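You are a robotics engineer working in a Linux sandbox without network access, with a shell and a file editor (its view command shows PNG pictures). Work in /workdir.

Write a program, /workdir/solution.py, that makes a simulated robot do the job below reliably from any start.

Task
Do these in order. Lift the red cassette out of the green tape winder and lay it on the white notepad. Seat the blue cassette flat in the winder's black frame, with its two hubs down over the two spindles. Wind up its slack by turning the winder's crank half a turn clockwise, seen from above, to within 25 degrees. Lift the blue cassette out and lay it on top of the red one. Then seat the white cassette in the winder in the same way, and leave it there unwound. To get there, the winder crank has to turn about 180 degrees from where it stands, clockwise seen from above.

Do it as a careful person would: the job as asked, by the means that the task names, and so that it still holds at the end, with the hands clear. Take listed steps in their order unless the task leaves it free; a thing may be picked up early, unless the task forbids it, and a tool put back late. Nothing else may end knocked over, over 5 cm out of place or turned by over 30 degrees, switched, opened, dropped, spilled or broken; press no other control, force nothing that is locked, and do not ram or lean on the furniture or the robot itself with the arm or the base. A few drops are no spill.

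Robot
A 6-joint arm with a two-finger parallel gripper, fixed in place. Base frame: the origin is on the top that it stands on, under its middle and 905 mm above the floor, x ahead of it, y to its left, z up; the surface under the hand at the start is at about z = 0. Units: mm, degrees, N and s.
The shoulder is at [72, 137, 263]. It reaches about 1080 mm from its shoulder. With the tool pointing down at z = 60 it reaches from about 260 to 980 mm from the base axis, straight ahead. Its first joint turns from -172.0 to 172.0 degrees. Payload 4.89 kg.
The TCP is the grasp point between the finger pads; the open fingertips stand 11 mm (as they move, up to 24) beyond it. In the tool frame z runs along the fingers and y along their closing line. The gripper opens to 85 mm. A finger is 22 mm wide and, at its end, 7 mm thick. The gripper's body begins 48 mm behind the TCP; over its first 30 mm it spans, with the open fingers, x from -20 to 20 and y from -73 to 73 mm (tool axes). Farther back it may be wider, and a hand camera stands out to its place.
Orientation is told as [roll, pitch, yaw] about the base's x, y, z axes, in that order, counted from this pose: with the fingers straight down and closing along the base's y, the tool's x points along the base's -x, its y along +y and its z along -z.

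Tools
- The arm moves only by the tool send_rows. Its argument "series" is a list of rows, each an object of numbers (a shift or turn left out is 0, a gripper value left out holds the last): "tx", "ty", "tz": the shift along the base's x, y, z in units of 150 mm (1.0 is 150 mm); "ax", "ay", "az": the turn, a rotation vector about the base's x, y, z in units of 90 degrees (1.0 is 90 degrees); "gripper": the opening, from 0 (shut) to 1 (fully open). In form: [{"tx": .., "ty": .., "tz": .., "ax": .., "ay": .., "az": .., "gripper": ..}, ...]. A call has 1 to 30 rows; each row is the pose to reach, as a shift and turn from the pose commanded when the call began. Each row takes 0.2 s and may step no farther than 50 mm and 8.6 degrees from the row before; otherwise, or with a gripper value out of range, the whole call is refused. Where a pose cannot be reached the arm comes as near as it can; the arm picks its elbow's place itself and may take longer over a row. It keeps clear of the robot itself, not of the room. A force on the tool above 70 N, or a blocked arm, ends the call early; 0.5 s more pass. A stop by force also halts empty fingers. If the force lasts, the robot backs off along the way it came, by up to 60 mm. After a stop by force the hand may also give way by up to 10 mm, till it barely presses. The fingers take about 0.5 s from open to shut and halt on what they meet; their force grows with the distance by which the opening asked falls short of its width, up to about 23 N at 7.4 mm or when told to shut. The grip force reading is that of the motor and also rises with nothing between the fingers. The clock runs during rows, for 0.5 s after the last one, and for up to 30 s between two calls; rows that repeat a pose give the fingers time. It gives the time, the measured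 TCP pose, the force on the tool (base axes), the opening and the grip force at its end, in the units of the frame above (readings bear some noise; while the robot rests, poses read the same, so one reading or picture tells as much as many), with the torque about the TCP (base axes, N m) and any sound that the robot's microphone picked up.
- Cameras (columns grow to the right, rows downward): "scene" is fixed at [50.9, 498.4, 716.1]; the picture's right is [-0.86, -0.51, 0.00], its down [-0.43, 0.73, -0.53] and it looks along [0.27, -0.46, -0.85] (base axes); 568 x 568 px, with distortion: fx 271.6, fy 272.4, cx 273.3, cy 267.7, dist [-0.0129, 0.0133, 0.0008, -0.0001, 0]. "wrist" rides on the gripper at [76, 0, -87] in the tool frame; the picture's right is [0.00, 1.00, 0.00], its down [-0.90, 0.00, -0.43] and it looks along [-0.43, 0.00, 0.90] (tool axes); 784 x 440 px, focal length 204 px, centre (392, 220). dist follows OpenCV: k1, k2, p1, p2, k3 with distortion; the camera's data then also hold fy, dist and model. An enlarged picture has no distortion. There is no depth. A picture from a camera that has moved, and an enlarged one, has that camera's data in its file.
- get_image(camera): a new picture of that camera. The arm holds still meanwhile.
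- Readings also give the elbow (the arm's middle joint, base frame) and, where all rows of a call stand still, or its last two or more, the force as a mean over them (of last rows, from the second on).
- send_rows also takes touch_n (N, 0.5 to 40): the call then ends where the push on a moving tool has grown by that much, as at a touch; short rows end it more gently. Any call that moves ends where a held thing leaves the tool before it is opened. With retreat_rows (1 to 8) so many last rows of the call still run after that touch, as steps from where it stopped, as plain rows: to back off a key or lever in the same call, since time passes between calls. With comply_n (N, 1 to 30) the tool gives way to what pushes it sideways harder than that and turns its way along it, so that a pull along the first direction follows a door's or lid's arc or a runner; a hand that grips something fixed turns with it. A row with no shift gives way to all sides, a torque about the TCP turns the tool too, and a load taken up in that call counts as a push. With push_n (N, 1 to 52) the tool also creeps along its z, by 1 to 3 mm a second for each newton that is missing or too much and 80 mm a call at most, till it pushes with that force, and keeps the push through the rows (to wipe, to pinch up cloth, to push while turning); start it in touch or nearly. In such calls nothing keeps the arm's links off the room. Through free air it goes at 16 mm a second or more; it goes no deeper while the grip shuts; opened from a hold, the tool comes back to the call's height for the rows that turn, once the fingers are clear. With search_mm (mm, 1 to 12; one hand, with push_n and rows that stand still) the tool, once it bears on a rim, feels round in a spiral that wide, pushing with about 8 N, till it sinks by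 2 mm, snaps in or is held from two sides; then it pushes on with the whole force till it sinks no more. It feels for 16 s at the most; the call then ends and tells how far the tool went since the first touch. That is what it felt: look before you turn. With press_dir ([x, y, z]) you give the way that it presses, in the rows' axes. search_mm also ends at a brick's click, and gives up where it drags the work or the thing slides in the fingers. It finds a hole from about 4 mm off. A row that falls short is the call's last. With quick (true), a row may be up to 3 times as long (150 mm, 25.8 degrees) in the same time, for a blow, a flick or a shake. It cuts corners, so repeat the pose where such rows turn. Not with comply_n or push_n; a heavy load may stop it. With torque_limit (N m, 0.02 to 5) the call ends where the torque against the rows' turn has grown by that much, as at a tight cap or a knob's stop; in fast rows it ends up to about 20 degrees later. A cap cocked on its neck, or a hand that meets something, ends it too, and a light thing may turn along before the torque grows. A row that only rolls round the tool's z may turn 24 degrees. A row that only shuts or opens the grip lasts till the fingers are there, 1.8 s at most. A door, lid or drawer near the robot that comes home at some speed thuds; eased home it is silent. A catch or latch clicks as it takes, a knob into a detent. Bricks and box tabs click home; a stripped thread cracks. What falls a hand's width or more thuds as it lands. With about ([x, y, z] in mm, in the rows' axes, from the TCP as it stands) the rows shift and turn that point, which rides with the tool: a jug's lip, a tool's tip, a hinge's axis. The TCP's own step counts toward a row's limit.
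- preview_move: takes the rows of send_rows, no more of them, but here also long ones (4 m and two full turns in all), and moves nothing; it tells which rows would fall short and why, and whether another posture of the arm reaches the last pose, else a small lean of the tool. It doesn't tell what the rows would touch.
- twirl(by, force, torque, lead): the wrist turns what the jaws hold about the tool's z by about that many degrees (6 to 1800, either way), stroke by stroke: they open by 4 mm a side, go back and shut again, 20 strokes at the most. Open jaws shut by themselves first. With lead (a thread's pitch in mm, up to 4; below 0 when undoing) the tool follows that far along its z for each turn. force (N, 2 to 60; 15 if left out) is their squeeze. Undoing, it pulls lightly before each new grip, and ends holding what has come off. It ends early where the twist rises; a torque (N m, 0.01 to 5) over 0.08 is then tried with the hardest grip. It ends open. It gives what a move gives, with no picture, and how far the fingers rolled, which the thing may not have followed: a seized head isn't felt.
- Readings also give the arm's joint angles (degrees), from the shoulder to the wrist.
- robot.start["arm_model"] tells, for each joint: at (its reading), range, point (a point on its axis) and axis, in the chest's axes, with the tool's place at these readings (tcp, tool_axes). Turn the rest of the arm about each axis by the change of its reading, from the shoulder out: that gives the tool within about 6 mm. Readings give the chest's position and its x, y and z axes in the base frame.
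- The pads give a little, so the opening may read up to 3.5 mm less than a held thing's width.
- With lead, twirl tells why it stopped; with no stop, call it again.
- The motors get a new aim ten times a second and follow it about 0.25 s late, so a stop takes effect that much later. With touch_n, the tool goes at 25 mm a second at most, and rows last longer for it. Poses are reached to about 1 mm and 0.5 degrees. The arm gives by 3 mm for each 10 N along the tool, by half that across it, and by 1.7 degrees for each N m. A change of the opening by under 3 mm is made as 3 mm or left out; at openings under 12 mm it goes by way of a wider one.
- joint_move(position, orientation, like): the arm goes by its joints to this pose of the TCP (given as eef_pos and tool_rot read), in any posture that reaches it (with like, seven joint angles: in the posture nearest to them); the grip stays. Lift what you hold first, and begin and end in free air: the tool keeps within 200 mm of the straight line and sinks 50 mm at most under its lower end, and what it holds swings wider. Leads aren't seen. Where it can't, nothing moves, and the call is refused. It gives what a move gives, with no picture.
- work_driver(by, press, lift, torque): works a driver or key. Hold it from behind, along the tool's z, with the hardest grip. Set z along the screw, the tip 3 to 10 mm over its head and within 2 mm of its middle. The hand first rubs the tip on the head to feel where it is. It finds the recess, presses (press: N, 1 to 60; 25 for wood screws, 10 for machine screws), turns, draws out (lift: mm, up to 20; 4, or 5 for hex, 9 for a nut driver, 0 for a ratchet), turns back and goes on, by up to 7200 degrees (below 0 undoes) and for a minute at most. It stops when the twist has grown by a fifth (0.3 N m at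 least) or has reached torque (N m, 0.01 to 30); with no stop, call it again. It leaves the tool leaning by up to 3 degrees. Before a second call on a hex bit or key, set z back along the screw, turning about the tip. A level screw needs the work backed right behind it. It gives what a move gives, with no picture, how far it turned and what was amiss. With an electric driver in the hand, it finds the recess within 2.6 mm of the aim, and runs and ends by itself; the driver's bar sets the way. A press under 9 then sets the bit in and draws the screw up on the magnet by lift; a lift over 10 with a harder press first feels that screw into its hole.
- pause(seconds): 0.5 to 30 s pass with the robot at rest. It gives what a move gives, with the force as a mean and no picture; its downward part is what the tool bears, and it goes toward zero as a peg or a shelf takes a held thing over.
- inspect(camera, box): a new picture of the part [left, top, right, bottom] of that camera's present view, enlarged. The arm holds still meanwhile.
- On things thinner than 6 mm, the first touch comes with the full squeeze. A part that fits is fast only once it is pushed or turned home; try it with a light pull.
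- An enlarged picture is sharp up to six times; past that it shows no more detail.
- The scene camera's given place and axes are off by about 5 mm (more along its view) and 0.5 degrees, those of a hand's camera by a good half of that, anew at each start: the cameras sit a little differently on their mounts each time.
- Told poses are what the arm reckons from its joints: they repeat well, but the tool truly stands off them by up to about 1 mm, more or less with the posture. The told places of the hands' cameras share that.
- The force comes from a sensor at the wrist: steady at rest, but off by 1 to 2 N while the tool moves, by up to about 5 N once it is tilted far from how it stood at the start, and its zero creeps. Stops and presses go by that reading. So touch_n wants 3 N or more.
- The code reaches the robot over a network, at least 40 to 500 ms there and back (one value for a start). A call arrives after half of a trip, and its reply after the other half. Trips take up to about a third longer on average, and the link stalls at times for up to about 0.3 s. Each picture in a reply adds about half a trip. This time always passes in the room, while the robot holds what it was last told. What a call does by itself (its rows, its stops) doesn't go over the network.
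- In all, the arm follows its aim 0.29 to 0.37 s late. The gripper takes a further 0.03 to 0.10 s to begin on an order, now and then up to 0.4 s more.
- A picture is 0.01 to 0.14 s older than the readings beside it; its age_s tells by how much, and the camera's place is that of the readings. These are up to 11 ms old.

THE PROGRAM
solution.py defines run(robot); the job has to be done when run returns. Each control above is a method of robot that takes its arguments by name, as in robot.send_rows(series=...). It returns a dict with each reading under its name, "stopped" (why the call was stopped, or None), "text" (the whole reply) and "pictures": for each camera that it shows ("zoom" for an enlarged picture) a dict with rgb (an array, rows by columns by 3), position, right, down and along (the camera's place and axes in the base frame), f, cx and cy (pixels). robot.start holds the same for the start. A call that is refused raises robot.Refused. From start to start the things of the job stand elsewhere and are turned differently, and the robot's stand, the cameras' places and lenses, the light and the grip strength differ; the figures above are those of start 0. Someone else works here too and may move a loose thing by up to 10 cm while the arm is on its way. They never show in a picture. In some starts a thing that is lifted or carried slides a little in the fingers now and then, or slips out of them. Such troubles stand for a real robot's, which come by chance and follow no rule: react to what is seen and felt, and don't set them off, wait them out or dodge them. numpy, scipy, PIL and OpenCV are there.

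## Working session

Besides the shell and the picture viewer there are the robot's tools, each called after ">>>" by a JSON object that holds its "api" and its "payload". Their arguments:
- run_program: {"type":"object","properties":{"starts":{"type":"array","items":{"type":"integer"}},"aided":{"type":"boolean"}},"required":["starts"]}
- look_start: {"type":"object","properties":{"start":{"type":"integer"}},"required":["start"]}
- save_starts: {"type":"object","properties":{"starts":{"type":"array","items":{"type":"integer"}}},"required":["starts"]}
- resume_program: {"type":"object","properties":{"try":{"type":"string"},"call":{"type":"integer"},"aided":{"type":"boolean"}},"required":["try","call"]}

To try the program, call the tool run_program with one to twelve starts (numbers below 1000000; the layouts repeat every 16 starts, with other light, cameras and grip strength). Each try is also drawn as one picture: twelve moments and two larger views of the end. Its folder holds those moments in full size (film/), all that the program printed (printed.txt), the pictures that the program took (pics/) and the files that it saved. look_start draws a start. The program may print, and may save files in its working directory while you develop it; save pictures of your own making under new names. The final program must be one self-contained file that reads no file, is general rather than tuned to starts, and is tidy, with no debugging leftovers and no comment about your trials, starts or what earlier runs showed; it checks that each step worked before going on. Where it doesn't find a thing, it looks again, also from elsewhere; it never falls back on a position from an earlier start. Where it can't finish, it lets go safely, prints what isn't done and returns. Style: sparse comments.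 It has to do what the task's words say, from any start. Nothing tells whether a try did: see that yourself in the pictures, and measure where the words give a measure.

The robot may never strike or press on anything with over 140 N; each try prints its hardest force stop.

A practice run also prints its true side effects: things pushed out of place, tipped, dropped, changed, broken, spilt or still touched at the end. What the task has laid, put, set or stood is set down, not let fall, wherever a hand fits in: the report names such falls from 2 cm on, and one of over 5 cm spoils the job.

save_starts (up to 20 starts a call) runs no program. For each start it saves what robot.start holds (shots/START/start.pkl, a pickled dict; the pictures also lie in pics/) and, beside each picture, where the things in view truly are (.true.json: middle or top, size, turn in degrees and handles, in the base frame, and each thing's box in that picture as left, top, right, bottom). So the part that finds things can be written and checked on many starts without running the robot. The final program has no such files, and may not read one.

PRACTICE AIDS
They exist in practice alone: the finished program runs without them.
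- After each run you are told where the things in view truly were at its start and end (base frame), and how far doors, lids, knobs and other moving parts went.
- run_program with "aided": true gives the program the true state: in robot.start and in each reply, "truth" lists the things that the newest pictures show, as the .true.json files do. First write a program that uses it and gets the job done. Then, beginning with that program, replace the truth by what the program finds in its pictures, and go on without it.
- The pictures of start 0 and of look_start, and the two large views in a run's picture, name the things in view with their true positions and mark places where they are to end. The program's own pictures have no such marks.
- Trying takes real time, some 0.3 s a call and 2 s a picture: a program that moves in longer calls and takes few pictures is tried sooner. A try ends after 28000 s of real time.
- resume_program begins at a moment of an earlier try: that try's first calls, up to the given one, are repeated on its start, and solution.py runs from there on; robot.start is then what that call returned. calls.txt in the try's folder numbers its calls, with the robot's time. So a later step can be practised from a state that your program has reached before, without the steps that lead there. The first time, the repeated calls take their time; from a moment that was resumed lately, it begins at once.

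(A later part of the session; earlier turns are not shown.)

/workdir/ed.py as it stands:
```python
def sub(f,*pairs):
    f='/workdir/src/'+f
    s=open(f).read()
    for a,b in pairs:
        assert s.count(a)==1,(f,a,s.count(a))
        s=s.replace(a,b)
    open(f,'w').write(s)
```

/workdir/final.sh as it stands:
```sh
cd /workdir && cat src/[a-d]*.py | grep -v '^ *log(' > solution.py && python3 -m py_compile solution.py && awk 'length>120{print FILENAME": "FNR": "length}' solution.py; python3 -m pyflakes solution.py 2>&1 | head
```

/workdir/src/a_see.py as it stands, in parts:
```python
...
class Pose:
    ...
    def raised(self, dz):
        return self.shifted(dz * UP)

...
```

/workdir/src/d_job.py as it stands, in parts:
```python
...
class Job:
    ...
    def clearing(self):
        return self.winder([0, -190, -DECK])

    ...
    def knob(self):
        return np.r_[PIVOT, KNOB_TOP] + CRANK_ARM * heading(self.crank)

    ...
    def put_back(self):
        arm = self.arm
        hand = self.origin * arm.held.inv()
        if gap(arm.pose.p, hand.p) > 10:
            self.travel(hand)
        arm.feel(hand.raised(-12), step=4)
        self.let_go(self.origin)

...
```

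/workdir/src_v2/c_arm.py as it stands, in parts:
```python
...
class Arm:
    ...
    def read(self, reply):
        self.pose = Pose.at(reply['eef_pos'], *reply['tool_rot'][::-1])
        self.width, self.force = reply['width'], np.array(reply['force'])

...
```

```bash
cd /workdir; cat src/b_things.py
```

```text
# ---------------------------------------------------------------- the things

class Model:
    """A thing as it looks from above: a small picture to search for, and its edges."""

    def __init__(self, size, cell, gains, blur, centre=(0.0, 0.0), period=360):
        self.cell, self.gains, self.blur, self.centre, self.period = cell, gains, blur, centre, period
        self.size = np.rint(np.array(size) / cell).astype(int)
        x, y = ((np.arange(4 * n) + 0.5) * cell / 4 - n * cell / 2 for n in self.size)
        self.x, self.y = np.meshgrid(x + centre[0], y + centre[1])
        self.canvas = np.full(self.x.shape + (3,), DESK, np.float32)
        self.edges = Edges()

    def paint_box(self, x, y, length, width, colour):
        self.canvas[(abs(self.x - x) < length / 2) & (abs(self.y - y) < width / 2)] = colour

    def paint_disc(self, x, y, radius, colour):
        self.canvas[np.hypot(self.x - x, self.y - y) < radius] = colour

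    def paint_cassette(self, colour):
        self.paint_box(0, 0, LENGTH, WIDTH, SHELL[colour])
        self.paint_box(0, 18, 88, 17, LABEL)
        self.paint_box(0, 18, 70, 5, np.multiply(LABEL, 0.75))
        self.paint_box(0, -12, 88, 7, LABEL)
        self.paint_box(0, -12, 88, 5, BAND[colour])
        self.paint_box(0, 0, 22, 9, WINDOW)
        for x in (-HUB, HUB):
            self.paint_disc(x, 0, 6.4, RING)
            self.paint_disc(x, 0, 4.6, HOLE)

    def relief(self, rgb, shown):
        """Brightness and two hues against their surroundings, so that the light matters little."""
        r, g, b = np.log(rgb + 20).transpose(2, 0, 1)
        tones = np.dstack([(r + g + b) / 3, r - g, b - g]) * self.gains * shown[..., None]
        mean, share = (cv2.GaussianBlur(x, (0, 0), self.blur / self.cell) for x in (tones, shown * 1.0))
        return (np.tanh(tones - mean / (share[..., None] + 1e-6)) * shown[..., None]).astype(np.float32)

    def template(self):
        rgb = cv2.GaussianBlur(cv2.resize(self.canvas, tuple(self.size), interpolation=cv2.INTER_AREA), (0, 0), 0.6)
        return self.relief(rgb, np.ones(rgb.shape[:2], bool))


def cassette_model(colour):
    m, shell, band = Model((LENGTH + 8, WIDTH + 8), 2.0, (2, 2, 2), 25), SHELL[colour], BAND[colour]
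    m.paint_cassette(colour)
    m.edges.box(np.zeros(3), 22, 9, WINDOW, shell, spacing=2)
    for sign in (1, -1):
        y = -12 + 2.5 * sign
        m.edges.line((-43, y, 0), (43, y, 0), (0, sign, 0), band, LABEL)
        m.edges.line((44 * sign, -14, 0), (44 * sign, -10, 0), (sign, 0, 0), band, shell, spacing=1)
    m.edges.box(np.array([0, 18, 0]), 88, 17, LABEL, np.subtract(shell, 11 if colour == 'white' else 0))
    return m


def winder_model(colour):
    m = Model((174, 214), 4.0, (1, 2, 2), 100, centre=(0.0, -50.0))
    m.paint_box(0, -50, *BODY, GREEN)
    m.paint_box(0, 0, 111, 74, BLACK)
    m.paint_disc(*PIVOT, DISC, DESK)
    m.edges.box(FRAME * UP, 111, 74, BLACK, GREEN, drop=FRAME, trim=3)
    m.edges.box(np.array([0, -50, -1]), *BODY, (0, 60, 0), (60, 30, 40), drop=35, trim=8, spacing=10)
    m.edges.circle(np.r_[PIVOT, KNOB_FOOT], DISC, DESK, GREEN)
    if colour:
        m.paint_cassette(colour)
    else:
        m.paint_box(0, 0, 103, 66, GREEN)
    return m


def pad_model():
    m = Model((PAD_LENGTH + 14, PAD_WIDTH + 14), 2.5, (10, 5, 15), 8, period=180)
    m.paint_box(0, 0, 2 * PAD_LENGTH, 2 * PAD_WIDTH, np.multiply(DESK, 0.72))
    m.paint_box(0, 0, PAD_LENGTH, PAD_WIDTH, PAPER)
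    for y in (np.arange(8) - 3.5) * 10.7:
        m.paint_box(0, y, 92, 4, np.multiply(PAPER, 0.75))
    m.edges.box(np.zeros(3), PAD_LENGTH, PAD_WIDTH, PAPER, DESK, trim=3)
    return m


def fit_level(view, model, start):
    return fit(view, model.edges, start, (10, 10, 0.7, 0.3, 0.3, 10), (6, 4, 2.5, 1.5, 1))


def fit_free(view, model, start):
    """Fits a thing that may lie higher or lower than expected, or tilted."""
    level = fit(view, model.edges, start, (10, 10, 1, 0.5, 0.5, 10), (5, 3, 2)).pose
    result = fit(view, model.edges, level, (10, 10, 8, 5, 5, 5), (3, 2, 1.5, 1))
    if result.score < 0.92:
        result = max(result, fit(view, model.edges, start, (15, 15, 15, 10, 10, 10), (8, 6, 4, 2.5, 1.5, 1)),
                     key=lambda option: option.score)
    return result


def rectified(view, model, plane, size):
    """The picture's relief as seen square on to a plane, in the model's cells."""
    x, y = np.meshgrid(*((np.arange(2 * n) - n + 0.5) * model.cell / 2 for n in size))
    uv = view.project(plane(np.dstack([x, y, 0 * x])))
    rgb, shown = (cv2.resize(np.float32(layer), tuple(size), interpolation=cv2.INTER_AREA)
                  for layer in (view.sample(uv), view.shows(uv)))
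    plan = model.relief(rgb, shown > 0.99)
    return plan + np.random.default_rng(0).normal(0, 0.05, plan.shape).astype(np.float32)


def merit_of(view, model, result):
    """How well a fit explains the picture: up to 1 for its likeness and up to 1 for its edges."""
    plan = rectified(view, model, result.pose, model.size)
    likeness = cv2.matchTemplate(plan, model.template(), cv2.TM_CCOEFF_NORMED)[0, 0]
    return float(likeness + result.score) if result.seen > 0.55 else 0.0


def search(view, model, plane, radius, count=4):
    """The poses in a plane, near its origin, at which the picture is most like the model."""
    n = int((radius + np.hypot(*model.size) * model.cell / 2) / model.cell)
    size = (2 * n + 1,) * 2
    plan, template, peaks = rectified(view, model, plane, size), model.template(), []
    for yaw in np.arange(36) * model.period / 36:
        turned = cv2.warpAffine(plan, cv2.getRotationMatrix2D((n, n), yaw, 1), size, borderMode=cv2.BORDER_REPLICATE)
        likeness = cv2.matchTemplate(turned, template, cv2.TM_CCOEFF_NORMED)
        rows, columns = np.nonzero((likeness == cv2.dilate(likeness, np.ones((9, 9)))) & (likeness > 0.25))
        for row, column in zip(rows, columns):
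            spot = (np.array([column, row]) + (model.size - 1) / 2 - n) * model.cell - model.centre
            peaks.append((likeness[row, column], plane * Pose.at(np.zeros(3), yaw) * Pose([*spot, 0])))
    best = []
    for likeness, pose in sorted(peaks, key=lambda peak: -peak[0]):
        if len(best) < count and all(gap(pose.p, other.p) > 15 or abs(wrap(pose.yaw - other.yaw, model.period)) > 25
                                     for _, other in best):
            best.append((likeness, pose))
    return best


WINDERS = {colour: winder_model(colour) for colour in (None, *SHELL)}
MODELS = {'notepad': pad_model(), **{colour: cassette_model(colour) for colour in SHELL}}
```

```bash
cd /workdir; cat src/c_arm.py
```

```text
# ---------------------------------------------------------------- the arm
# The hand's frame has z up along the fingers and y along their closing line. The camera is on its -x side.

class Setback(Exception):
    """A step went wrong in a way that allows another attempt."""


class Stuck(Exception):
    """The job cannot go on."""


def tip_reach(width):
    return np.interp(width, [0, 17, 34, 63, 73, 85], [23.8, 23.9, 22.8, 18.2, 15.2, 11.0])


def wrist_of(hand):
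    """The wrist's distance from the first joint's axis, and the hand's yaw with the last joint centred."""
    wrist = hand([0, 0, WRIST]) - [60, 0, 0]
    radius = np.hypot(wrist[0], wrist[1])
    return radius, bearing(wrist) - np.degrees(np.arcsin(min(134 / radius, 1)))


def leeway(hand):
    """How far a pose lies inside the arm's reach and the last joint's range; negative outside."""
    radius, middle = wrist_of(hand)
    return min(radius - 288, 900 - radius, 160 - abs(wrap(hand.yaw - middle)))


def angles_of(hand):
    """Yaw, lean and roll, with the yaw counted so that it runs on through the last joint's range."""
    middle = wrist_of(hand)[1]
    return np.r_[middle + wrap(hand.yaw - middle), hand.angles[1:]]


def swing(start, end):
    return np.linalg.norm(angles_of(end) - angles_of(start))


def path_between(start, end, step):
    """Poses along a straight line that start and stop softly, and keep the last joint within its range."""
    a, b = angles_of(start), angles_of(end)
    count = int(np.ceil(1.5 * max(np.linalg.norm(end.p - start.p) / step, np.linalg.norm(b - a) / 7.5, 0.5)))
    t = np.arange(1, count + 1) / count
    return [Pose.at(start.p + s * (end.p - start.p), *(a + s * (b - a))) for s in t * t * (3 - 2 * t)]


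class Arm:
    def __init__(self, robot):
        self.robot, self.mount, self.held = robot, np.zeros(3), None
        self.read(robot.start)
        self.first_view, self.first_pose = View(robot.start['pictures']['wrist']), self.pose

    def read(self, reply):
        self.pose = Pose.at(reply['eef_pos'], *reply['tool_rot'][::-1])
        self.width, self.force = reply['width'], np.array(reply['force'])

    def follow(self, poses, opening=None, **options):
        """Goes through the poses, and gives the reason if it was stopped on the way."""
        poses = list(poses) + [poses[-1]]
        while poses:
            if np.linalg.norm(poses[0].p - self.pose.p) > 48 or np.linalg.norm(poses[0].turn_from(self.pose)) > 8.3:
                poses[:1] = path_between(self.pose, poses[0], 30)
            rows = []
            while poses and len(rows) < 30 and np.linalg.norm(poses[0].turn_from(self.pose)) < 165:
                pose = poses.pop(0)
                values = np.r_[(pose.p - self.pose.p) / 150, pose.turn_from(self.pose) / 90]
                rows.append(dict(zip(('tx', 'ty', 'tz', 'ax', 'ay', 'az'), values.tolist())))
                if opening is not None:
                    rows[-1]['gripper'] = opening / MAX_OPENING
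            reply = self.robot.send_rows(series=rows, **options)
            self.read(reply)
            log('rows', len(rows), self.pose, reply['force'], reply['width'], (reply['stopped'] or '')[:75], reply['clock'])
            if self.held and self.width < SQUEEZE + 3:
                self.held = None
                raise Setback('it slipped out of the fingers')
            if reply['stopped']:
                return reply['stopped']
            if np.linalg.norm(pose.p - self.pose.p) > 25 or np.linalg.norm(pose.turn_from(self.pose)) > 6:
                return 'out of reach'

    def go(self, *stops, opening=None, step=40):
        poses = [self.pose]
        for stop in stops:
            poses += path_between(poses[-1], stop, step)
        stopped = self.follow(poses[1:], opening)
        if stopped:
            raise Setback(f'the arm was stopped ({stopped})')

    def feel(self, target, push=4.0, step=2.0):
        """Creeps towards a pose, and tells whether something was met."""
        count = max(1, int(np.ceil(np.linalg.norm(target.p - self.pose.p) / step)))
        poses = [target.shifted((self.pose.p - target.p) * k / count) for k in range(count - 1, -1, -1)]
        return self.follow(poses, touch_n=push) is not None

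    def lower(self, target, step=40):
        """Goes over a pose, then gently straight down to it."""
        self.go(target.raised(max(0, self.pose.p[2] - target.p[2])), step=step)
        if self.feel(target, push=6, step=5):
            raise Setback('something was in the way')

    def set_opening(self, opening):
        self.read(self.robot.send_rows(series=[{'gripper': opening / MAX_OPENING}] * 3))
        log('open', opening, self.width, self.force)

    def squeeze(self):
        """Closes on a cassette in small steps, because the fingertips sink as they close."""
        openings = [*np.arange(self.width - 3.5, SQUEEZE + 2, -3.5), SQUEEZE, SQUEEZE, SQUEEZE]
        reply = self.robot.send_rows(series=[{'gripper': float(width) / MAX_OPENING} for width in openings])
        self.read(reply)
        log('squeeze', self.width, self.force, reply['finger_force'], reply['stopped'])
        if reply['stopped'] or abs(self.width - WIDTH) > 3.5:
            raise Setback('the fingers did not close on it')

    def look(self, points=None):
        """A picture from the wrist camera, enlarged on the points if any are given."""
        if points is None:
            picture = self.robot.get_image(camera='wrist')['pictures']['wrist']
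        else:
            uv = self.first_view.project((self.first_pose * self.pose.inv())(points))
            size = self.first_view.free.shape[::-1]
            low = np.clip(uv.min(0) - 12, 0, np.subtract(size, 100))
            high = np.clip(uv.max(0) + 12, low + 100, size)
            picture = self.robot.inspect(camera='wrist', box=np.r_[low, high].astype(int).tolist())['pictures']['zoom']
        view = View(picture, self.mount)
        view.cover_fingers(self.width)
        return view

    def overview(self):
        return View(self.robot.get_image(camera='scene')['pictures']['scene'])
```

```bash
cd /workdir; cat src/d_job.py
```

```text
# ---------------------------------------------------------------- planning

def hand_underside():
    """Points on the fingers, open and closed on a cassette, on the gripper's body and on the camera."""
    outline = ((0, 0), (7, 0), (9, 20), (14, 35), (22, 45), (30, 55))
    fingers = [(x, side * (width / 2 + out), up - tip_reach(width)) for x, side, width, (out, up)
               in product(np.linspace(-FINGER, FINGER, 5), (1, -1), (OPEN, WIDTH), outline)]
    return np.array([*fingers, *product((-20, -7, 7, 20), range(-72, 73, 12), [48]),
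                     *product((-95, -82, -69), range(-24, 25, 12), [70])])


def headroom(points, floor, solids):
    """The least height of the points over what stands under them. A solid is its top's pose, length and width."""
    room = points[:, 2].min() - floor
    for top, length, width in solids:
        x, y, z = top.inv()(points).T
        room = z[(abs(x) < length / 2 + 2.5) & (abs(y) < width / 2 + 2.5)].min(initial=room)
    return room


def grip_pose(side, lean, offset, depth):
    """The hand's pose in a cassette's frame, with the fingertips depth below its top."""
    height = tip_reach(WIDTH) * np.cos(np.radians(lean)) + FINGER * np.sin(np.radians(abs(lean))) - depth
    return Pose.at(offset * heading(side) + height * UP, side, lean)


def awkwardness(hand):
    return 30 * max(0, -leeway(hand)) + 3 * max(0, hand.tilt - 35) + 0.03 * abs(wrap(hand.yaw - bearing(hand.p)))


def best_goal(goals, grip):
    return min(((cost + awkwardness(goal * grip), goal) for cost, goal in goals), key=lambda option: option[0])


def overhang(cassette, support, length, width):
    """How far a cassette's corners stand out over the edges of a support; negative if they lie inside."""
    return np.max(np.abs((support.inv() * cassette)(corners(LENGTH, WIDTH))[:, :2]) - [length / 2, width / 2])


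def goals_on(name, support):
    """Poses for a cassette on or in the named thing, each with a cost."""
    top = support.raised(THICK)
    if name == 'winder':
        return [(0.0, top)]
    if name != 'notepad':
        return [(3 * abs(wrap(turn, 180)), top * Pose.at(np.zeros(3), turn)) for turn in range(0, 360, 15)]
    goals = []
    for turn, shift in product(range(0, 360, 10), (0, 10, 20)):
        goal = Pose.at(top.p + shift * heading(bearing(top.p)), top.yaw + turn)
        jut = max(0, overhang(goal, support, PAD_LENGTH, PAD_WIDTH) + 4)
        goals.append((0.3 * abs(wrap(turn, 180)) + shift + 6 * jut, goal))
    return goals


def tops_of(name):
    """How high above the desk a thing's top can be if it lies flat."""
    return [PAD_THICK] if name == 'notepad' else [THICK, PAD_THICK + THICK, PAD_THICK + 2 * THICK, DECK + THICK]


def viewpoint(point, height):
    """A hand pose from which the camera has the point in front of the fingers."""
    yaw = bearing(point)
    options = [Pose.at(np.r_[point[:2], height] + height * ahead * heading(yaw), yaw, lean)
               for lean, ahead in ((0, 0.05), (15, 0.35), (30, 0.65))]
    return next((hand for hand in options if leeway(hand) > 0), max(options, key=leeway))


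def knob_bearing(view, winder):
    """Where the crank's dark knob stands as seen from its pivot, in the winder's frame."""
    angles = np.arange(0.0, 360.0)
    ring = np.array([heading(angle) for angle in angles])
    body = np.vstack([0.85 * KNOB_RADIUS * ring[::30] + z * UP for z in (KNOB_TOP, KNOB_TOP - 10, KNOB_TOP - 20)])
    uv = view.project(winder(np.r_[PIVOT, 0] + CRANK_ARM * ring[:, None] + body))
    brightness = view.sample(uv).max(2)
    usual = np.median(brightness)
    brightness = gaussian_filter1d(np.where(view.shows(uv), brightness, usual).mean(1), 3, mode='wrap')
    return angles[np.argmin(brightness)] if brightness.min() < 0.55 * usual else None


# ---------------------------------------------------------------- the job

class Job:
    def __init__(self, robot):
        self.arm, self.places, self.desk = Arm(robot), {}, 0.0
        self.crank = self.crank_goal = self.carried = self.origin = self.view = None
        self.blocked = []

    @property
    def winder(self):
        return self.places['winder']

    @property
    def clearing(self):
        return self.winder([0, -190, -DECK])

    @property
    def knob(self):
        return np.r_[PIVOT, KNOB_TOP] + CRANK_ARM * heading(self.crank)

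    def solids(self, without):
        parts = [((0, -50, 0), 150, 190), ((0, 0, FRAME), 111, 74), ((*PIVOT, KNOB_FOOT), 64, 64), (self.knob, 16, 16)]
        sizes = {'notepad': (PAD_LENGTH, PAD_WIDTH), **dict.fromkeys(SHELL, (LENGTH, WIDTH))}
        return ([(self.winder * Pose(top), length, width) for top, length, width in parts] +
                [(pose, *sizes[name]) for name, pose in self.places.items() if name not in ('winder', without)])

    # Getting about

    def travel(self, target, opening=None):
        """Rises above the crank, and goes to a pose by a way that passes in front of the winder."""
        arm, here = self.arm, self.arm.pose
        height = self.desk + CRUISE
        if arm.held:
            bottom = (here * arm.held)(corners(LENGTH, WIDTH, -THICK))[:, 2].min()
            height = self.winder.p[2] + KNOB_TOP + 10 + here.p[2] - bottom
        start, end = here.raised(max(0, height - here.p[2])), target.raised(max(0, height - target.p[2]))
        stops = [start, end] if here.p[2] < height - 3 else [end]
        a, b = self.winder.inv()([start.p, end.p])
        front = a if a[1] < b[1] else b
        if abs(front[0]) > 220 and abs(a[1] - b[1]) > 100 and abs(a[0] - b[0]) > 150:
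            way = path_between(start, end, 10)
            via = self.winder([np.clip(front[0], -130, 130), front[1], (a[2] + b[2]) / 2])
            stops.insert(-1, Pose(via, way[len(way) // 2].R))
        arm.go(*stops, opening=opening, step=30 if arm.held else 40)

    def carry(self, target):
        """Takes the held cassette low, round the knob and end first over the winder's edge, so that it
        would not tumble if it slipped."""
        arm, grip, knob = self.arm, self.arm.held.inv(), self.knob
        lane = knob[0] - np.copysign(WIDTH / 2 + 29, knob[0] + 1)

        def low(hand):
            return hand.raised(self.winder.p[2] + 16 - (hand * arm.held)(corners(LENGTH, WIDTH, -THICK))[:, 2].min())

        def way_out(hand, other):
            x, y, _ = self.winder.inv()((hand * arm.held).p)
            if abs(x) > 75 or y < -60:
                return [hand.shifted(self.winder.R @ [0, -210 - y, 0])] if y > -175 else []
            ways = [[low(self.winder * Pose.at([lane, y, 0], yaw) * grip) for y in (-20, -210)] for yaw in (90, -90)]
            return min(ways, key=lambda way: swing(hand, way[0]) + swing(way[1], other) + awkwardness(way[1]))

        def clear(stops):
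            way = [hand * arm.held for pair in zip(stops, stops[1:]) for hand in path_between(*pair, 10)]
            room = np.abs([pose.inv()(self.winder(knob))[:2] for pose in way]) - [LENGTH / 2, WIDTH / 2 + 6]
            return room.max(1).min() > 12

        start, end = low(arm.pose), low(target)
        out, back = way_out(start, end), way_out(end, start)[::-1]
        for via in ([], back[-1:], out + back) if gap(start.p, end.p) < 140 else (out + back,):
            if clear([start, *via, end]):
                return arm.go(start, *via, end, end.raised(max(0, target.p[2] - end.p[2])), step=30)
        self.travel(target)

    def back_off(self):
        arm = self.arm
        with suppress(Setback):
            if not arm.held and arm.width > 5:
                arm.set_opening(min(MAX_OPENING, arm.width + 9))
            arm.go(arm.pose.raised(max(10, self.desk + CRUISE - 20 - arm.pose.p[2])), step=15)

    def persist(self, what, step, tries):
        for _ in range(tries):
            try:
                return step()
            except Setback as setback:
                print(f'{what}: {setback}')
                log('SETBACK', setback)
                self.back_off()
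        raise Stuck(f'{what}: too many setbacks')

    # Finding things

    def look(self, points=None):
        view = self.arm.look(points)
        if self.arm.held:
            view.cover_cassette(self.arm.pose * self.arm.held)
        return view

    def sight(self, view, name, around, radius, wanted=SURE):
        """The merit and pose of a thing's best match in a picture. It is sought lying flat, then leaning."""
        if name == 'winder':
            return self.sight_winder(view, around, radius)
        model, merit, best = MODELS[name], 0.0, Pose(around)

        def planes():
            for top in sorted(tops_of(name), key=lambda top: abs(self.desk + top - around[2])):
                yield Pose([*around[:2], self.desk + top]), radius, 4
            for middle, angle in product((best.p, around), range(0, 360, 45)) if name in SHELL else ():
                yield Pose(middle).nudged(np.r_[0, 0, 0, 35 * heading(angle)]), 40, 2

        for plane in planes():
            for _, pose in search(view, model, *plane):
                result = (fit_free if name in SHELL else fit_level)(view, model, pose)
                if (value := merit_of(view, model, result)) > merit:
                    merit, best = value, self.levelled(view, name, result.pose)
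            if merit > wanted:
                break
        log('sight', name, float(merit), best)
        return merit, best

    def sight_winder(self, view, around, radius):
        content = next((colour for colour in SHELL if colour in self.places
                        and gap(self.places[colour].p, self.winder.p) < 15), None)
        model = WINDERS[content]
        result = fit_level(view, model, self.winder)
        if result.score < 0.6:
            for _, pose in search(view, model, Pose([*around[:2], self.winder.p[2] + 4]), radius + 100, count=1):
                result = fit_level(view, model, pose.raised(-4))
        log('winder', result, self.winder.inv() * result.pose)
        moved = gap(result.pose.p, self.winder.p) > 2.2 or abs(wrap(result.pose.yaw - self.winder.yaw)) > 1.5
        pose = Pose.at([*result.pose.p[:2], self.winder.p[2]], result.pose.yaw) if moved else self.winder
        return 2.4 * result.score * (result.seen > 0.2), pose

    def levelled(self, view, name, pose):
        """Takes a thing as lying flat on a known surface if it does so as far as the picture can tell."""
        tops = self.desk + np.array(tops_of(name))
        top, pixel = tops[np.argmin(abs(tops - pose.p[2]))], 1 / view.scale(pose.p)
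        if pose.tilt > 2 + 4 * pixel or abs(top - pose.p[2]) > 1.2 + 3 * pixel:
            return pose
        ray = pose.p - view.eye
        return Pose.at(view.eye + ray * (top - view.eye[2]) / ray[2], pose.yaw)

    def check(self, name, pose=None):
        """Looks closely at a place, or at where a thing was seen last, and remembers it if it is there."""
        pose = pose or self.places[name]
        outline = corners(160, 200) - [0, 50, 0] if name == 'winder' else corners(170, 150)
        self.view = self.look(pose(outline))
        merit, pose = self.sight(self.view, name, pose.p, 40)
        if merit > ENOUGH:
            self.places[name] = pose
        return merit > ENOUGH

    def find(self, *names):
        """Looks for things from one place after another, starting where they were seen last."""
        here = np.r_[self.arm.pose.p[:2], self.desk]
        spots = [self.winder([x, y, -DECK]) for x, y in ((0, -230), (220, -230), (-180, -230), (0, -50), (230, -80))]
        spots = [self.places[name].p if name in self.places else here for name in names if len(names) == 1] + spots
        for height, spot in [(None, here), *product((230, 170), spots)]:
            if height:
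                self.travel(viewpoint(spot, self.desk + height), None if self.arm.held else MAX_OPENING)
            view = self.look()
            sightings = {name: self.sight(view, name, spot, 340, ENOUGH) for name in names}
            names = [name for name, (merit, pose) in sightings.items() if merit < HINT or not self.check(name, pose)]
            if not names:
                return
        raise Stuck(f'the {NAMES[names[0]]} is nowhere to be seen')

    def find_winder(self):
        arm, start = self.arm, self.arm.pose
        for turn, lean, rise in ((0, 0, 0), (0, 20, 40), (-60, 0, 40), (60, 0, 40), (0, -15, 40), (-120, 0, 40)):
            if rise:
                arm.go(Pose.at(start.p + rise * UP, start.yaw + turn, lean))
            for look in (arm.look, arm.overview):
                for likeness, pose in search(look(), WINDERS['red'], Pose([*start.p[:2], DECK + 4]), 700, count=1):
                    if likeness > 0.55:
                        self.places.update(winder=pose.raised(-4), red=pose.raised(THICK - 4))
                        return
        raise Stuck('the winder is nowhere to be seen')

    def calibrate(self):
        """Finds the camera's true place on the hand, and the winder's, from the red cassette: by looking
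        at it from three sides and by feeling its top."""
        arm = self.arm
        yaw = nearest_turn(self.winder.yaw, bearing(self.winder.p))
        arm.go(Pose.at(self.winder([0, -20, 130]), yaw), opening=MAX_OPENING)
        if not self.check('red'):
            self.find('red')
        red = self.places['red']
        yaw = nearest_turn(red.yaw, yaw)

        def sighting(turn):
            arm.go(Pose.at(red.p + 58 * UP, yaw + turn), opening=MAX_OPENING)
            view = arm.look(red(corners(LENGTH + 20, WIDTH + 20)))
            result = fit(view, MODELS['red'].edges, red, (10, 10, 10, 1, 1, 5), (12, 8, 6, 4, 2.5, 1.5, 1))
            if result.score < 0.85:
                result = max(result, fit_free(view, MODELS['red'], self.sight(view, 'red', red.p, 40)[1]),
                             key=lambda option: option.score)
            if result.score < 0.75:
                raise Setback('the red cassette could not be measured')
            return result.pose, view.axes

        back = max((180, -180), key=lambda turn: leeway(Pose.at(red.p, yaw + turn / 2)))
        sightings = [sighting(turn) for turn in (back, back / 2, 0)]
        above = Pose.at(red.p + (tip_reach(34) + 14) * UP, yaw)
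        arm.go(above, opening=34, step=15)
        if not arm.feel(above.raised(-28)):
            raise Setback('the red cassette could not be felt')
        top = arm.pose.p[2] - tip_reach(arm.width)
        arm.go(above)
        sightings.append(sighting(0))
        A = np.vstack([np.c_[-axes.T, np.eye(3)[:, :2]] for _, axes in sightings])
        b = np.concatenate([pose.p - top * UP for pose, _ in sightings])
        solution = np.linalg.lstsq(A, b, rcond=None)[0]
        log('calibrated', solution, top, (A @ solution - b))
        if np.abs(A @ solution - b).max() > 1.5:
            raise Setback('the views of the red cassette disagree')
        arm.mount = arm.mount + solution[:3]
        red = Pose.at([*solution[3:], top], bearing(sum(heading(pose.yaw) for pose, _ in sightings)))
        self.places.update(red=red, winder=red.raised(-THICK))
        self.desk = top - THICK - DECK

    def prepare(self):
        self.persist('finding the winder', self.find_winder, 2)
        self.persist('measuring the winder', self.calibrate, 4)
        self.crank_goal = self.persist('finding the crank', self.see_knob, 2) - 180
        self.persist('finding the things', lambda: self.find('notepad', 'blue', 'white'), 2)

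    # Moving cassettes

    def plan_grip(self, colour, onto, pose):
        """The plainest grip that has room and reaches both the cassette and its goal. The hand always leans,
        because the pads' corners hold a low edge better than their ends, and by preference towards the
        clearing. Near the robot's base it has to lean outwards and hold the cassette by its outer part."""
        solids, options = self.solids(colour), []
        for side, lean, offset, depth in product((0, 180), (-15, 15, 20, 25, 30), range(-30, 31, 10), (5.5, 4.5, 3)):
            grip = grip_pose(side, lean, offset, depth)
            hand = pose * grip
            if leeway(hand) > -5 and headroom(hand(UNDERSIDE), self.desk, solids) > -0.7:
                stray = max(0, gap(hand([0, 0, WRIST]), self.clearing) - 220)
                tried = sum(gap(hand.p, point) < 15 for point in self.blocked)
                cost = 0.5 * abs(lean - 3) + abs(offset) - 10 * depth + 0.3 * stray + 50 * tried
                options.append((cost + 2 * awkwardness(hand), grip))
        best, least, goals = None, np.inf, goals_on(onto, self.places[onto])
        for cost, grip in sorted(options, key=lambda option: option[0]):
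            if cost < least and (total := cost + best_goal(goals, grip)[0]) < least:
                best, least = grip, total
        log('grip', best, float(least))
        return best

    def pick(self, colour, onto):
        arm = self.arm
        if colour not in self.places:
            self.find(colour)
        for _ in range(4):
            pose = self.places[colour]
            grip = self.plan_grip(colour, onto, pose)
            self.travel((pose * grip).raised(50) if grip else viewpoint(pose.p, self.desk + 130), OPEN)
            if not self.check(colour):
                self.find(colour)
            elif gap(pose.p, self.places[colour].p) < 12 and abs(wrap(pose.yaw - self.places[colour].yaw)) < 10:
                break
        else:
            raise Setback('it does not stay in one place')
        grip = self.plan_grip(colour, onto, self.places[colour])
        if not grip:
            self.pull_clear(colour, onto)
            raise Setback('there was no room for the fingers')
        hand = self.places[colour] * grip
        self.blocked.append(hand.p)
        arm.lower(hand)
        arm.squeeze()
        arm.held, self.carried, self.origin, self.blocked = grip.inv(), colour, self.places.pop(colour), []
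        arm.go(hand.raised(15), step=6)
        self.see_held()

    def pull_clear(self, colour, onto):
        """Draws a cassette to where the fingers have room, with the fingertips on its top."""
        arm, pose = self.arm, self.places[colour]
        base = np.array([*product(np.linspace(-0.5, 0.5, 9), np.linspace(-0.5, 0.5, 7), [-0.7])]) * [LENGTH, WIDTH, THICK]
        places = [pose.shifted(30 * heading(pose.yaw + angle)) for angle in range(0, 360, 45)]
        for place in sorted(places, key=lambda place: gap(place.p, self.clearing)):
            if headroom(place(base), self.desk, self.solids(colour)) > 0 and self.plan_grip(colour, onto, place):
                hand = Pose.at(pose.p + tip_reach(0) * UP, bearing(pose.p))
                self.travel(hand, 0)
                arm.lower(hand.raised(14))
                if arm.feel(hand.raised(-8)):
                    arm.follow(path_between(arm.pose, arm.pose.shifted(place.p - pose.p), 4), push_n=5)
                return

    def see_held(self):
        """Measures how the cassette sits in the fingers."""
        arm, model = self.arm, MODELS[self.carried]
        expected = arm.pose * arm.held
        view = arm.look(expected(corners(LENGTH + 30, WIDTH + 10)))
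        results = []
        for pitch, shift in product((0, -15, 15, -35, 35), (0, -14, 14)):
            results.append(fit_free(view, model, expected * Pose.at([shift, 0, 0], 0, pitch)))
            if results[-1].score > 0.92:
                break
        result = max(results, key=lambda option: option.score)
        log('held', len(results), result, arm.pose.inv() * result.pose)
        if result.score < 0.75:
            self.put_back()
            raise Setback('it could not be made out in the fingers')
        held = arm.pose.inv() * result.pose
        if held.inv()([[x, 0, -tip_reach(WIDTH)] for x in (-FINGER, FINGER)])[:, 2].min() > 2:
            arm.held, self.places[self.carried] = None, result.pose
            raise Setback('it stayed behind')
        yaw, pitch, roll = held.angles
        arm.held = Pose.at(held.p, yaw, pitch, roll if abs(roll) > 3 else 0)

    def goal_on(self, onto):
        grip = self.arm.held.inv()
        goal = best_goal(goals_on(onto, self.places[onto]), grip)[1]
        if leeway(goal * grip) < -8 or (goal * grip).tilt > 45:
            self.put_back()
            raise Setback('it needs another grip')
        return goal

    def aim_at(self, onto):
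        """Brings the held cassette near its support, and looks at both."""
        arm = self.arm
        for _ in range(4):
            support = self.places[onto]
            hand = self.goal_on(onto) * arm.held.inv()
            yaw = bearing(self.clearing - support.p)
            beside = Pose.at(support.p + 125 * heading(yaw), yaw, hand.angles[1])
            self.carry(hand.raised(49) if onto == 'winder' else beside)
            self.see_held()
            if not self.check(onto):
                self.find(onto)
            if gap(support.p, self.places[onto].p) < 30:
                return
        raise Setback(f'the {NAMES[onto]} does not stay in one place')

    def lay(self, onto):
        arm, goal = self.arm, self.goal_on(onto)
        self.carry(goal * arm.held.inv())
        arm.lower((goal * arm.held.inv()).raised(13), step=25)
        self.see_held()
        hand = goal * arm.held.inv()
        arm.go(hand.raised(11))
        if not arm.feel(hand.raised(-3.5)):
            raise Setback('nothing was felt under it')
        self.see_held()
        log('resting', goal.inv() * arm.pose * arm.held)
        if (arm.pose * arm.held)(corners(LENGTH, WIDTH))[:, 2].max() > goal.p[2] + 4.8:
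            raise Setback('it caught on something')
        self.let_go(goal)

    def put_back(self):
        arm = self.arm
        hand = self.origin * arm.held.inv()
        if gap(arm.pose.p, hand.p) > 10:
            self.travel(hand)
        arm.feel(hand.raised(-12), step=4)
        self.let_go(self.origin)

    def let_go(self, place):
        arm = self.arm
        arm.held, self.places[self.carried] = None, place
        arm.set_opening(OPEN)
        arm.go(arm.pose.raised(12), arm.pose.raised(58), step=12)

    def lies_on(self, colour, onto):
        """Looks whether a cassette lies flat where it belongs."""
        if not self.check(colour):
            return False
        pose = self.places[colour]
        if onto == 'notepad':
            self.view.cover_cassette(pose)
            pad = fit_level(self.view, MODELS['notepad'], self.places['notepad'])
            log('pad', pad)
            if pad.seen > 0.15 and pad.score < 0.5:
                return False
        offset = self.places[onto].raised(THICK).inv() * pose
        log('lies', colour, offset)
        play = {'winder': 4.5, 'red': 8, 'notepad': 28}[onto]
        return gap(offset.p, (0, 0)) < play and abs(offset.p[2]) < 2 and offset.tilt < 2.5

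    def transfer(self, colour, onto):
        def attempt():
            if not self.arm.held:
                self.pick(colour, onto)
            self.aim_at(onto)
            if onto == 'red' and self.places['red'].p[2] < self.desk + PAD_THICK + THICK - 3:
                self.transfer(colour, 'winder')
                self.transfer('red', 'notepad')
                raise Setback('the red cassette had left the notepad')
            self.lay(onto)
            if not self.lies_on(colour, onto):
                raise Setback('it does not lie as it should')

        self.persist(NAMES[colour], attempt, 10)

    # The crank

    def see_knob(self):
        for ahead, height in ((45, 100), (70, 130), (10, 130), (45, 100)):
            pivot, yaw = self.winder([*PIVOT, 0]), nearest_turn(self.winder.yaw, self.arm.pose.yaw)
            self.travel(Pose.at(pivot + ahead * heading(yaw) + height * UP, yaw), 40)
            if not self.check('winder'):
                self.find('winder')
            elif (angle := knob_bearing(self.view, self.winder)) is not None:
                log('knob', angle)
                self.crank = angle
                return angle
        raise Setback('its knob is nowhere to be seen')

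    def turn_crank(self, turn):
        """Takes the knob and leads it round, as far as the wrist allows."""
        arm = self.arm

        def hand_at(angle, side):
            place = np.r_[PIVOT, KNOB_FOOT + 11 + tip_reach(2 * KNOB_RADIUS)] + CRANK_ARM * heading(angle)
            return self.winder * Pose.at(place, angle + side)

        angles = self.crank + np.linspace(0, turn, int(abs(turn) / 5) + 2)
        sweep = max((list(takewhile(lambda hand: leeway(hand) > 0, (hand_at(angle, side) for angle in angles)))
                     for side in (0, 180)), key=len)
        self.travel(sweep[0], 40)
        arm.lower(sweep[0])
        arm.set_opening(0)
        if abs(arm.width - 2 * KNOB_RADIUS) > 4:
            raise Setback('the fingers did not close on the knob')
        arm.follow(sweep)
        arm.set_opening(40)
        arm.go(arm.pose.raised(35), step=15)

    def wind(self):
        def attempt():
            for _ in range(4):
                rest = wrap(self.crank_goal - self.see_knob() + 90) - 90
                if abs(rest) < 8:
                    return
                self.turn_crank(rest)
            raise Setback('it does not follow the hand')

        self.persist('crank', attempt, 3)

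    def withdraw(self):
        """Puts back what is still held, and takes the hand clear."""
        arm = self.arm
        with suppress(Setback):
            if arm.held:
                self.put_back()
        with suppress(Setback):
            arm.go(arm.pose.raised(max(0, self.desk + 200 - arm.pose.p[2])))


UNDERSIDE = hand_underside()


def run(robot):
    job = Job(robot)
    steps = [('find the things', job.prepare),
             ('lay the red cassette on the notepad', lambda: job.transfer('red', 'notepad')),
             ('seat the blue cassette', lambda: job.transfer('blue', 'winder')),
             ('wind the blue cassette', job.wind),
             ('lay the blue cassette on the red one', lambda: job.transfer('blue', 'red')),
             ('seat the white cassette', lambda: job.transfer('white', 'winder'))]
    for index, (_, step) in enumerate(steps):
        try:
            step()
        except (Stuck, Setback, robot.Refused) as trouble:
            print(f'Stopped, {trouble}. Not done: ' + '; '.join(words for words, _ in steps[index:]) + '.')
            break
    else:
        print('All steps are done.')
    job.withdraw()
```

```bash
cd /workdir; cp -r src src_v3; cat > tmp/edit9.py <<'EOF'
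import sys; sys.path.insert(0,'/workdir')
from ed import sub
sub('d_job.py',
("""        base = np.array([*product(np.linspace(-0.5, 0.5, 9), np.linspace(-0.5, 0.5, 7), [-0.7])]) * [LENGTH, WIDTH, THICK]
""",
"""        base = [*product(LENGTH * np.linspace(-0.5, 0.5, 9), WIDTH * np.linspace(-0.5, 0.5, 7), [-0.7 * THICK])]
"""),
("""    def clearing(self):
        return""",
"""    def clearing(self):
        \"\"\"The open stretch of desk in front of the crank.\"\"\"
        return"""),
("""    def knob(self):
        return""",
"""    def knob(self):
        \"\"\"The top of the crank's knob, in the winder's frame.\"\"\"
        return"""),
("""        with suppress(Setback):
            if arm.held:
                self.put_back()
        with suppress(Setback):
            arm.go(arm.pose.raised(max(0, self.desk + 200 - arm.pose.p[2])))
""",
"""        with suppress(Setback, arm.robot.Refused):
            if arm.held:
                self.put_back()
        with suppress(Setback, arm.robot.Refused):
            arm.go(arm.pose.raised(max(0, self.desk + 200 - arm.pose.p[2])))
"""))
EOF
python3 tmp/edit9.py; sh final.sh; wc -l solution.py; grep -n 'log' solution.py
python3 - <<'EOF'
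import ast,re,collections
src=open('/workdir/solution.py').read()
t=ast.parse(src)
names=collections.Counter(re.findall(r'[A-Za-z_][A-Za-z_0-9]*',src))
defs=set()
for n in ast.walk(t):
    if isinstance(n,(ast.FunctionDef,ast.ClassDef)): defs.add(n.name)
    if isinstance(n,ast.Name) and isinstance(n.ctx,ast.Store): defs.add(n.id)
    if isinstance(n,ast.Attribute) and isinstance(n.ctx,ast.Store): defs.add(n.attr)
    if isinstance(n,ast.alias): defs.add(n.asname or n.name)
    if isinstance(n,ast.arg): defs.add(n.arg)
print([d for d in defs if names[d]<2])
print([(d,names[d]) for d in defs if names[d]==2 and not d.isupper()])
EOF
```

```text
python3.13: No module named pyflakes
1053 solution.py
283:        r, g, b = np.log(rgb + 20).transpose(2, 0, 1)
['__call__', '__mul__', 'run']
[('circle', 2), ('columns', 2), ('grip_pose', 2), ('sy', 2), ('placed', 2), ('value', 2), ('hand_underside', 2), ('without', 2), ('openings', 2), ('turned', 2), ('cover_fingers', 2), ('jut', 2), ('first_pose', 2), ('sx', 2), ('index', 2), ('tries', 2), ('values', 2), ('drift', 2), ('lies_on', 2), ('knob_bearing', 2), ('pick', 2), ('dz', 2), ('aim_at', 2), ('play', 2), ('k3', 2), ('moved', 2), ('calibrate', 2), ('k1', 2), ('merit_of', 2), ('Edges', 2), ('strong', 2), ('namedtuple', 2), ('trace', 2), ('lane', 2), ('candidate', 2), ('beside', 2), ('Arm', 2), ('words', 2), ('stray', 2), ('content', 2), ('Job', 2), ('winder_model', 2), ('local', 2), ('level', 2), ('swell', 2), ('planes', 2), ('takewhile', 2), ('withdraw', 2), ('ways', 2), ('facing', 2), ('squeeze', 2), ('layer', 2), ('force', 2), ('change', 2), ('bottom', 2), ('total', 2), ('tried', 2), ('pull_clear', 2), ('find_winder', 2), ('hand_at', 2), ('sight_winder', 2), ('maximum_filter1d', 2), ('back_off', 2), ('overview', 2), ('levelled',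 2), ('wanted', 2), ('k2', 2), ('prepare', 2), ('pair', 2), ('cassette_model', 2), ('pad_model', 2), ('overhang', 2), ('sizes', 2), ('turn_crank', 2)]
```

```bash
cd /workdir; cat > tmp/edit10.py <<'EOF'
import sys; sys.path.insert(0,'/workdir')
from ed import sub
sub('c_arm.py',
("self.width, self.force = reply['width'], np.array(reply['force'])","self.width = reply['width']"),
("log('open', opening, self.width, self.force)","log('open', opening, self.width)"),
("log('squeeze', self.width, self.force, reply['finger_force']","log('squeeze', self.width, reply['force'], reply['finger_force']"))
EOF
python3 tmp/edit10.py; sh final.sh; md5sum solution.py; grep -n 'force' solution.py
```

```text
python3.13: No module named pyflakes
76eae60703fca59c8e9cfc7ab7ef6073  solution.py
```

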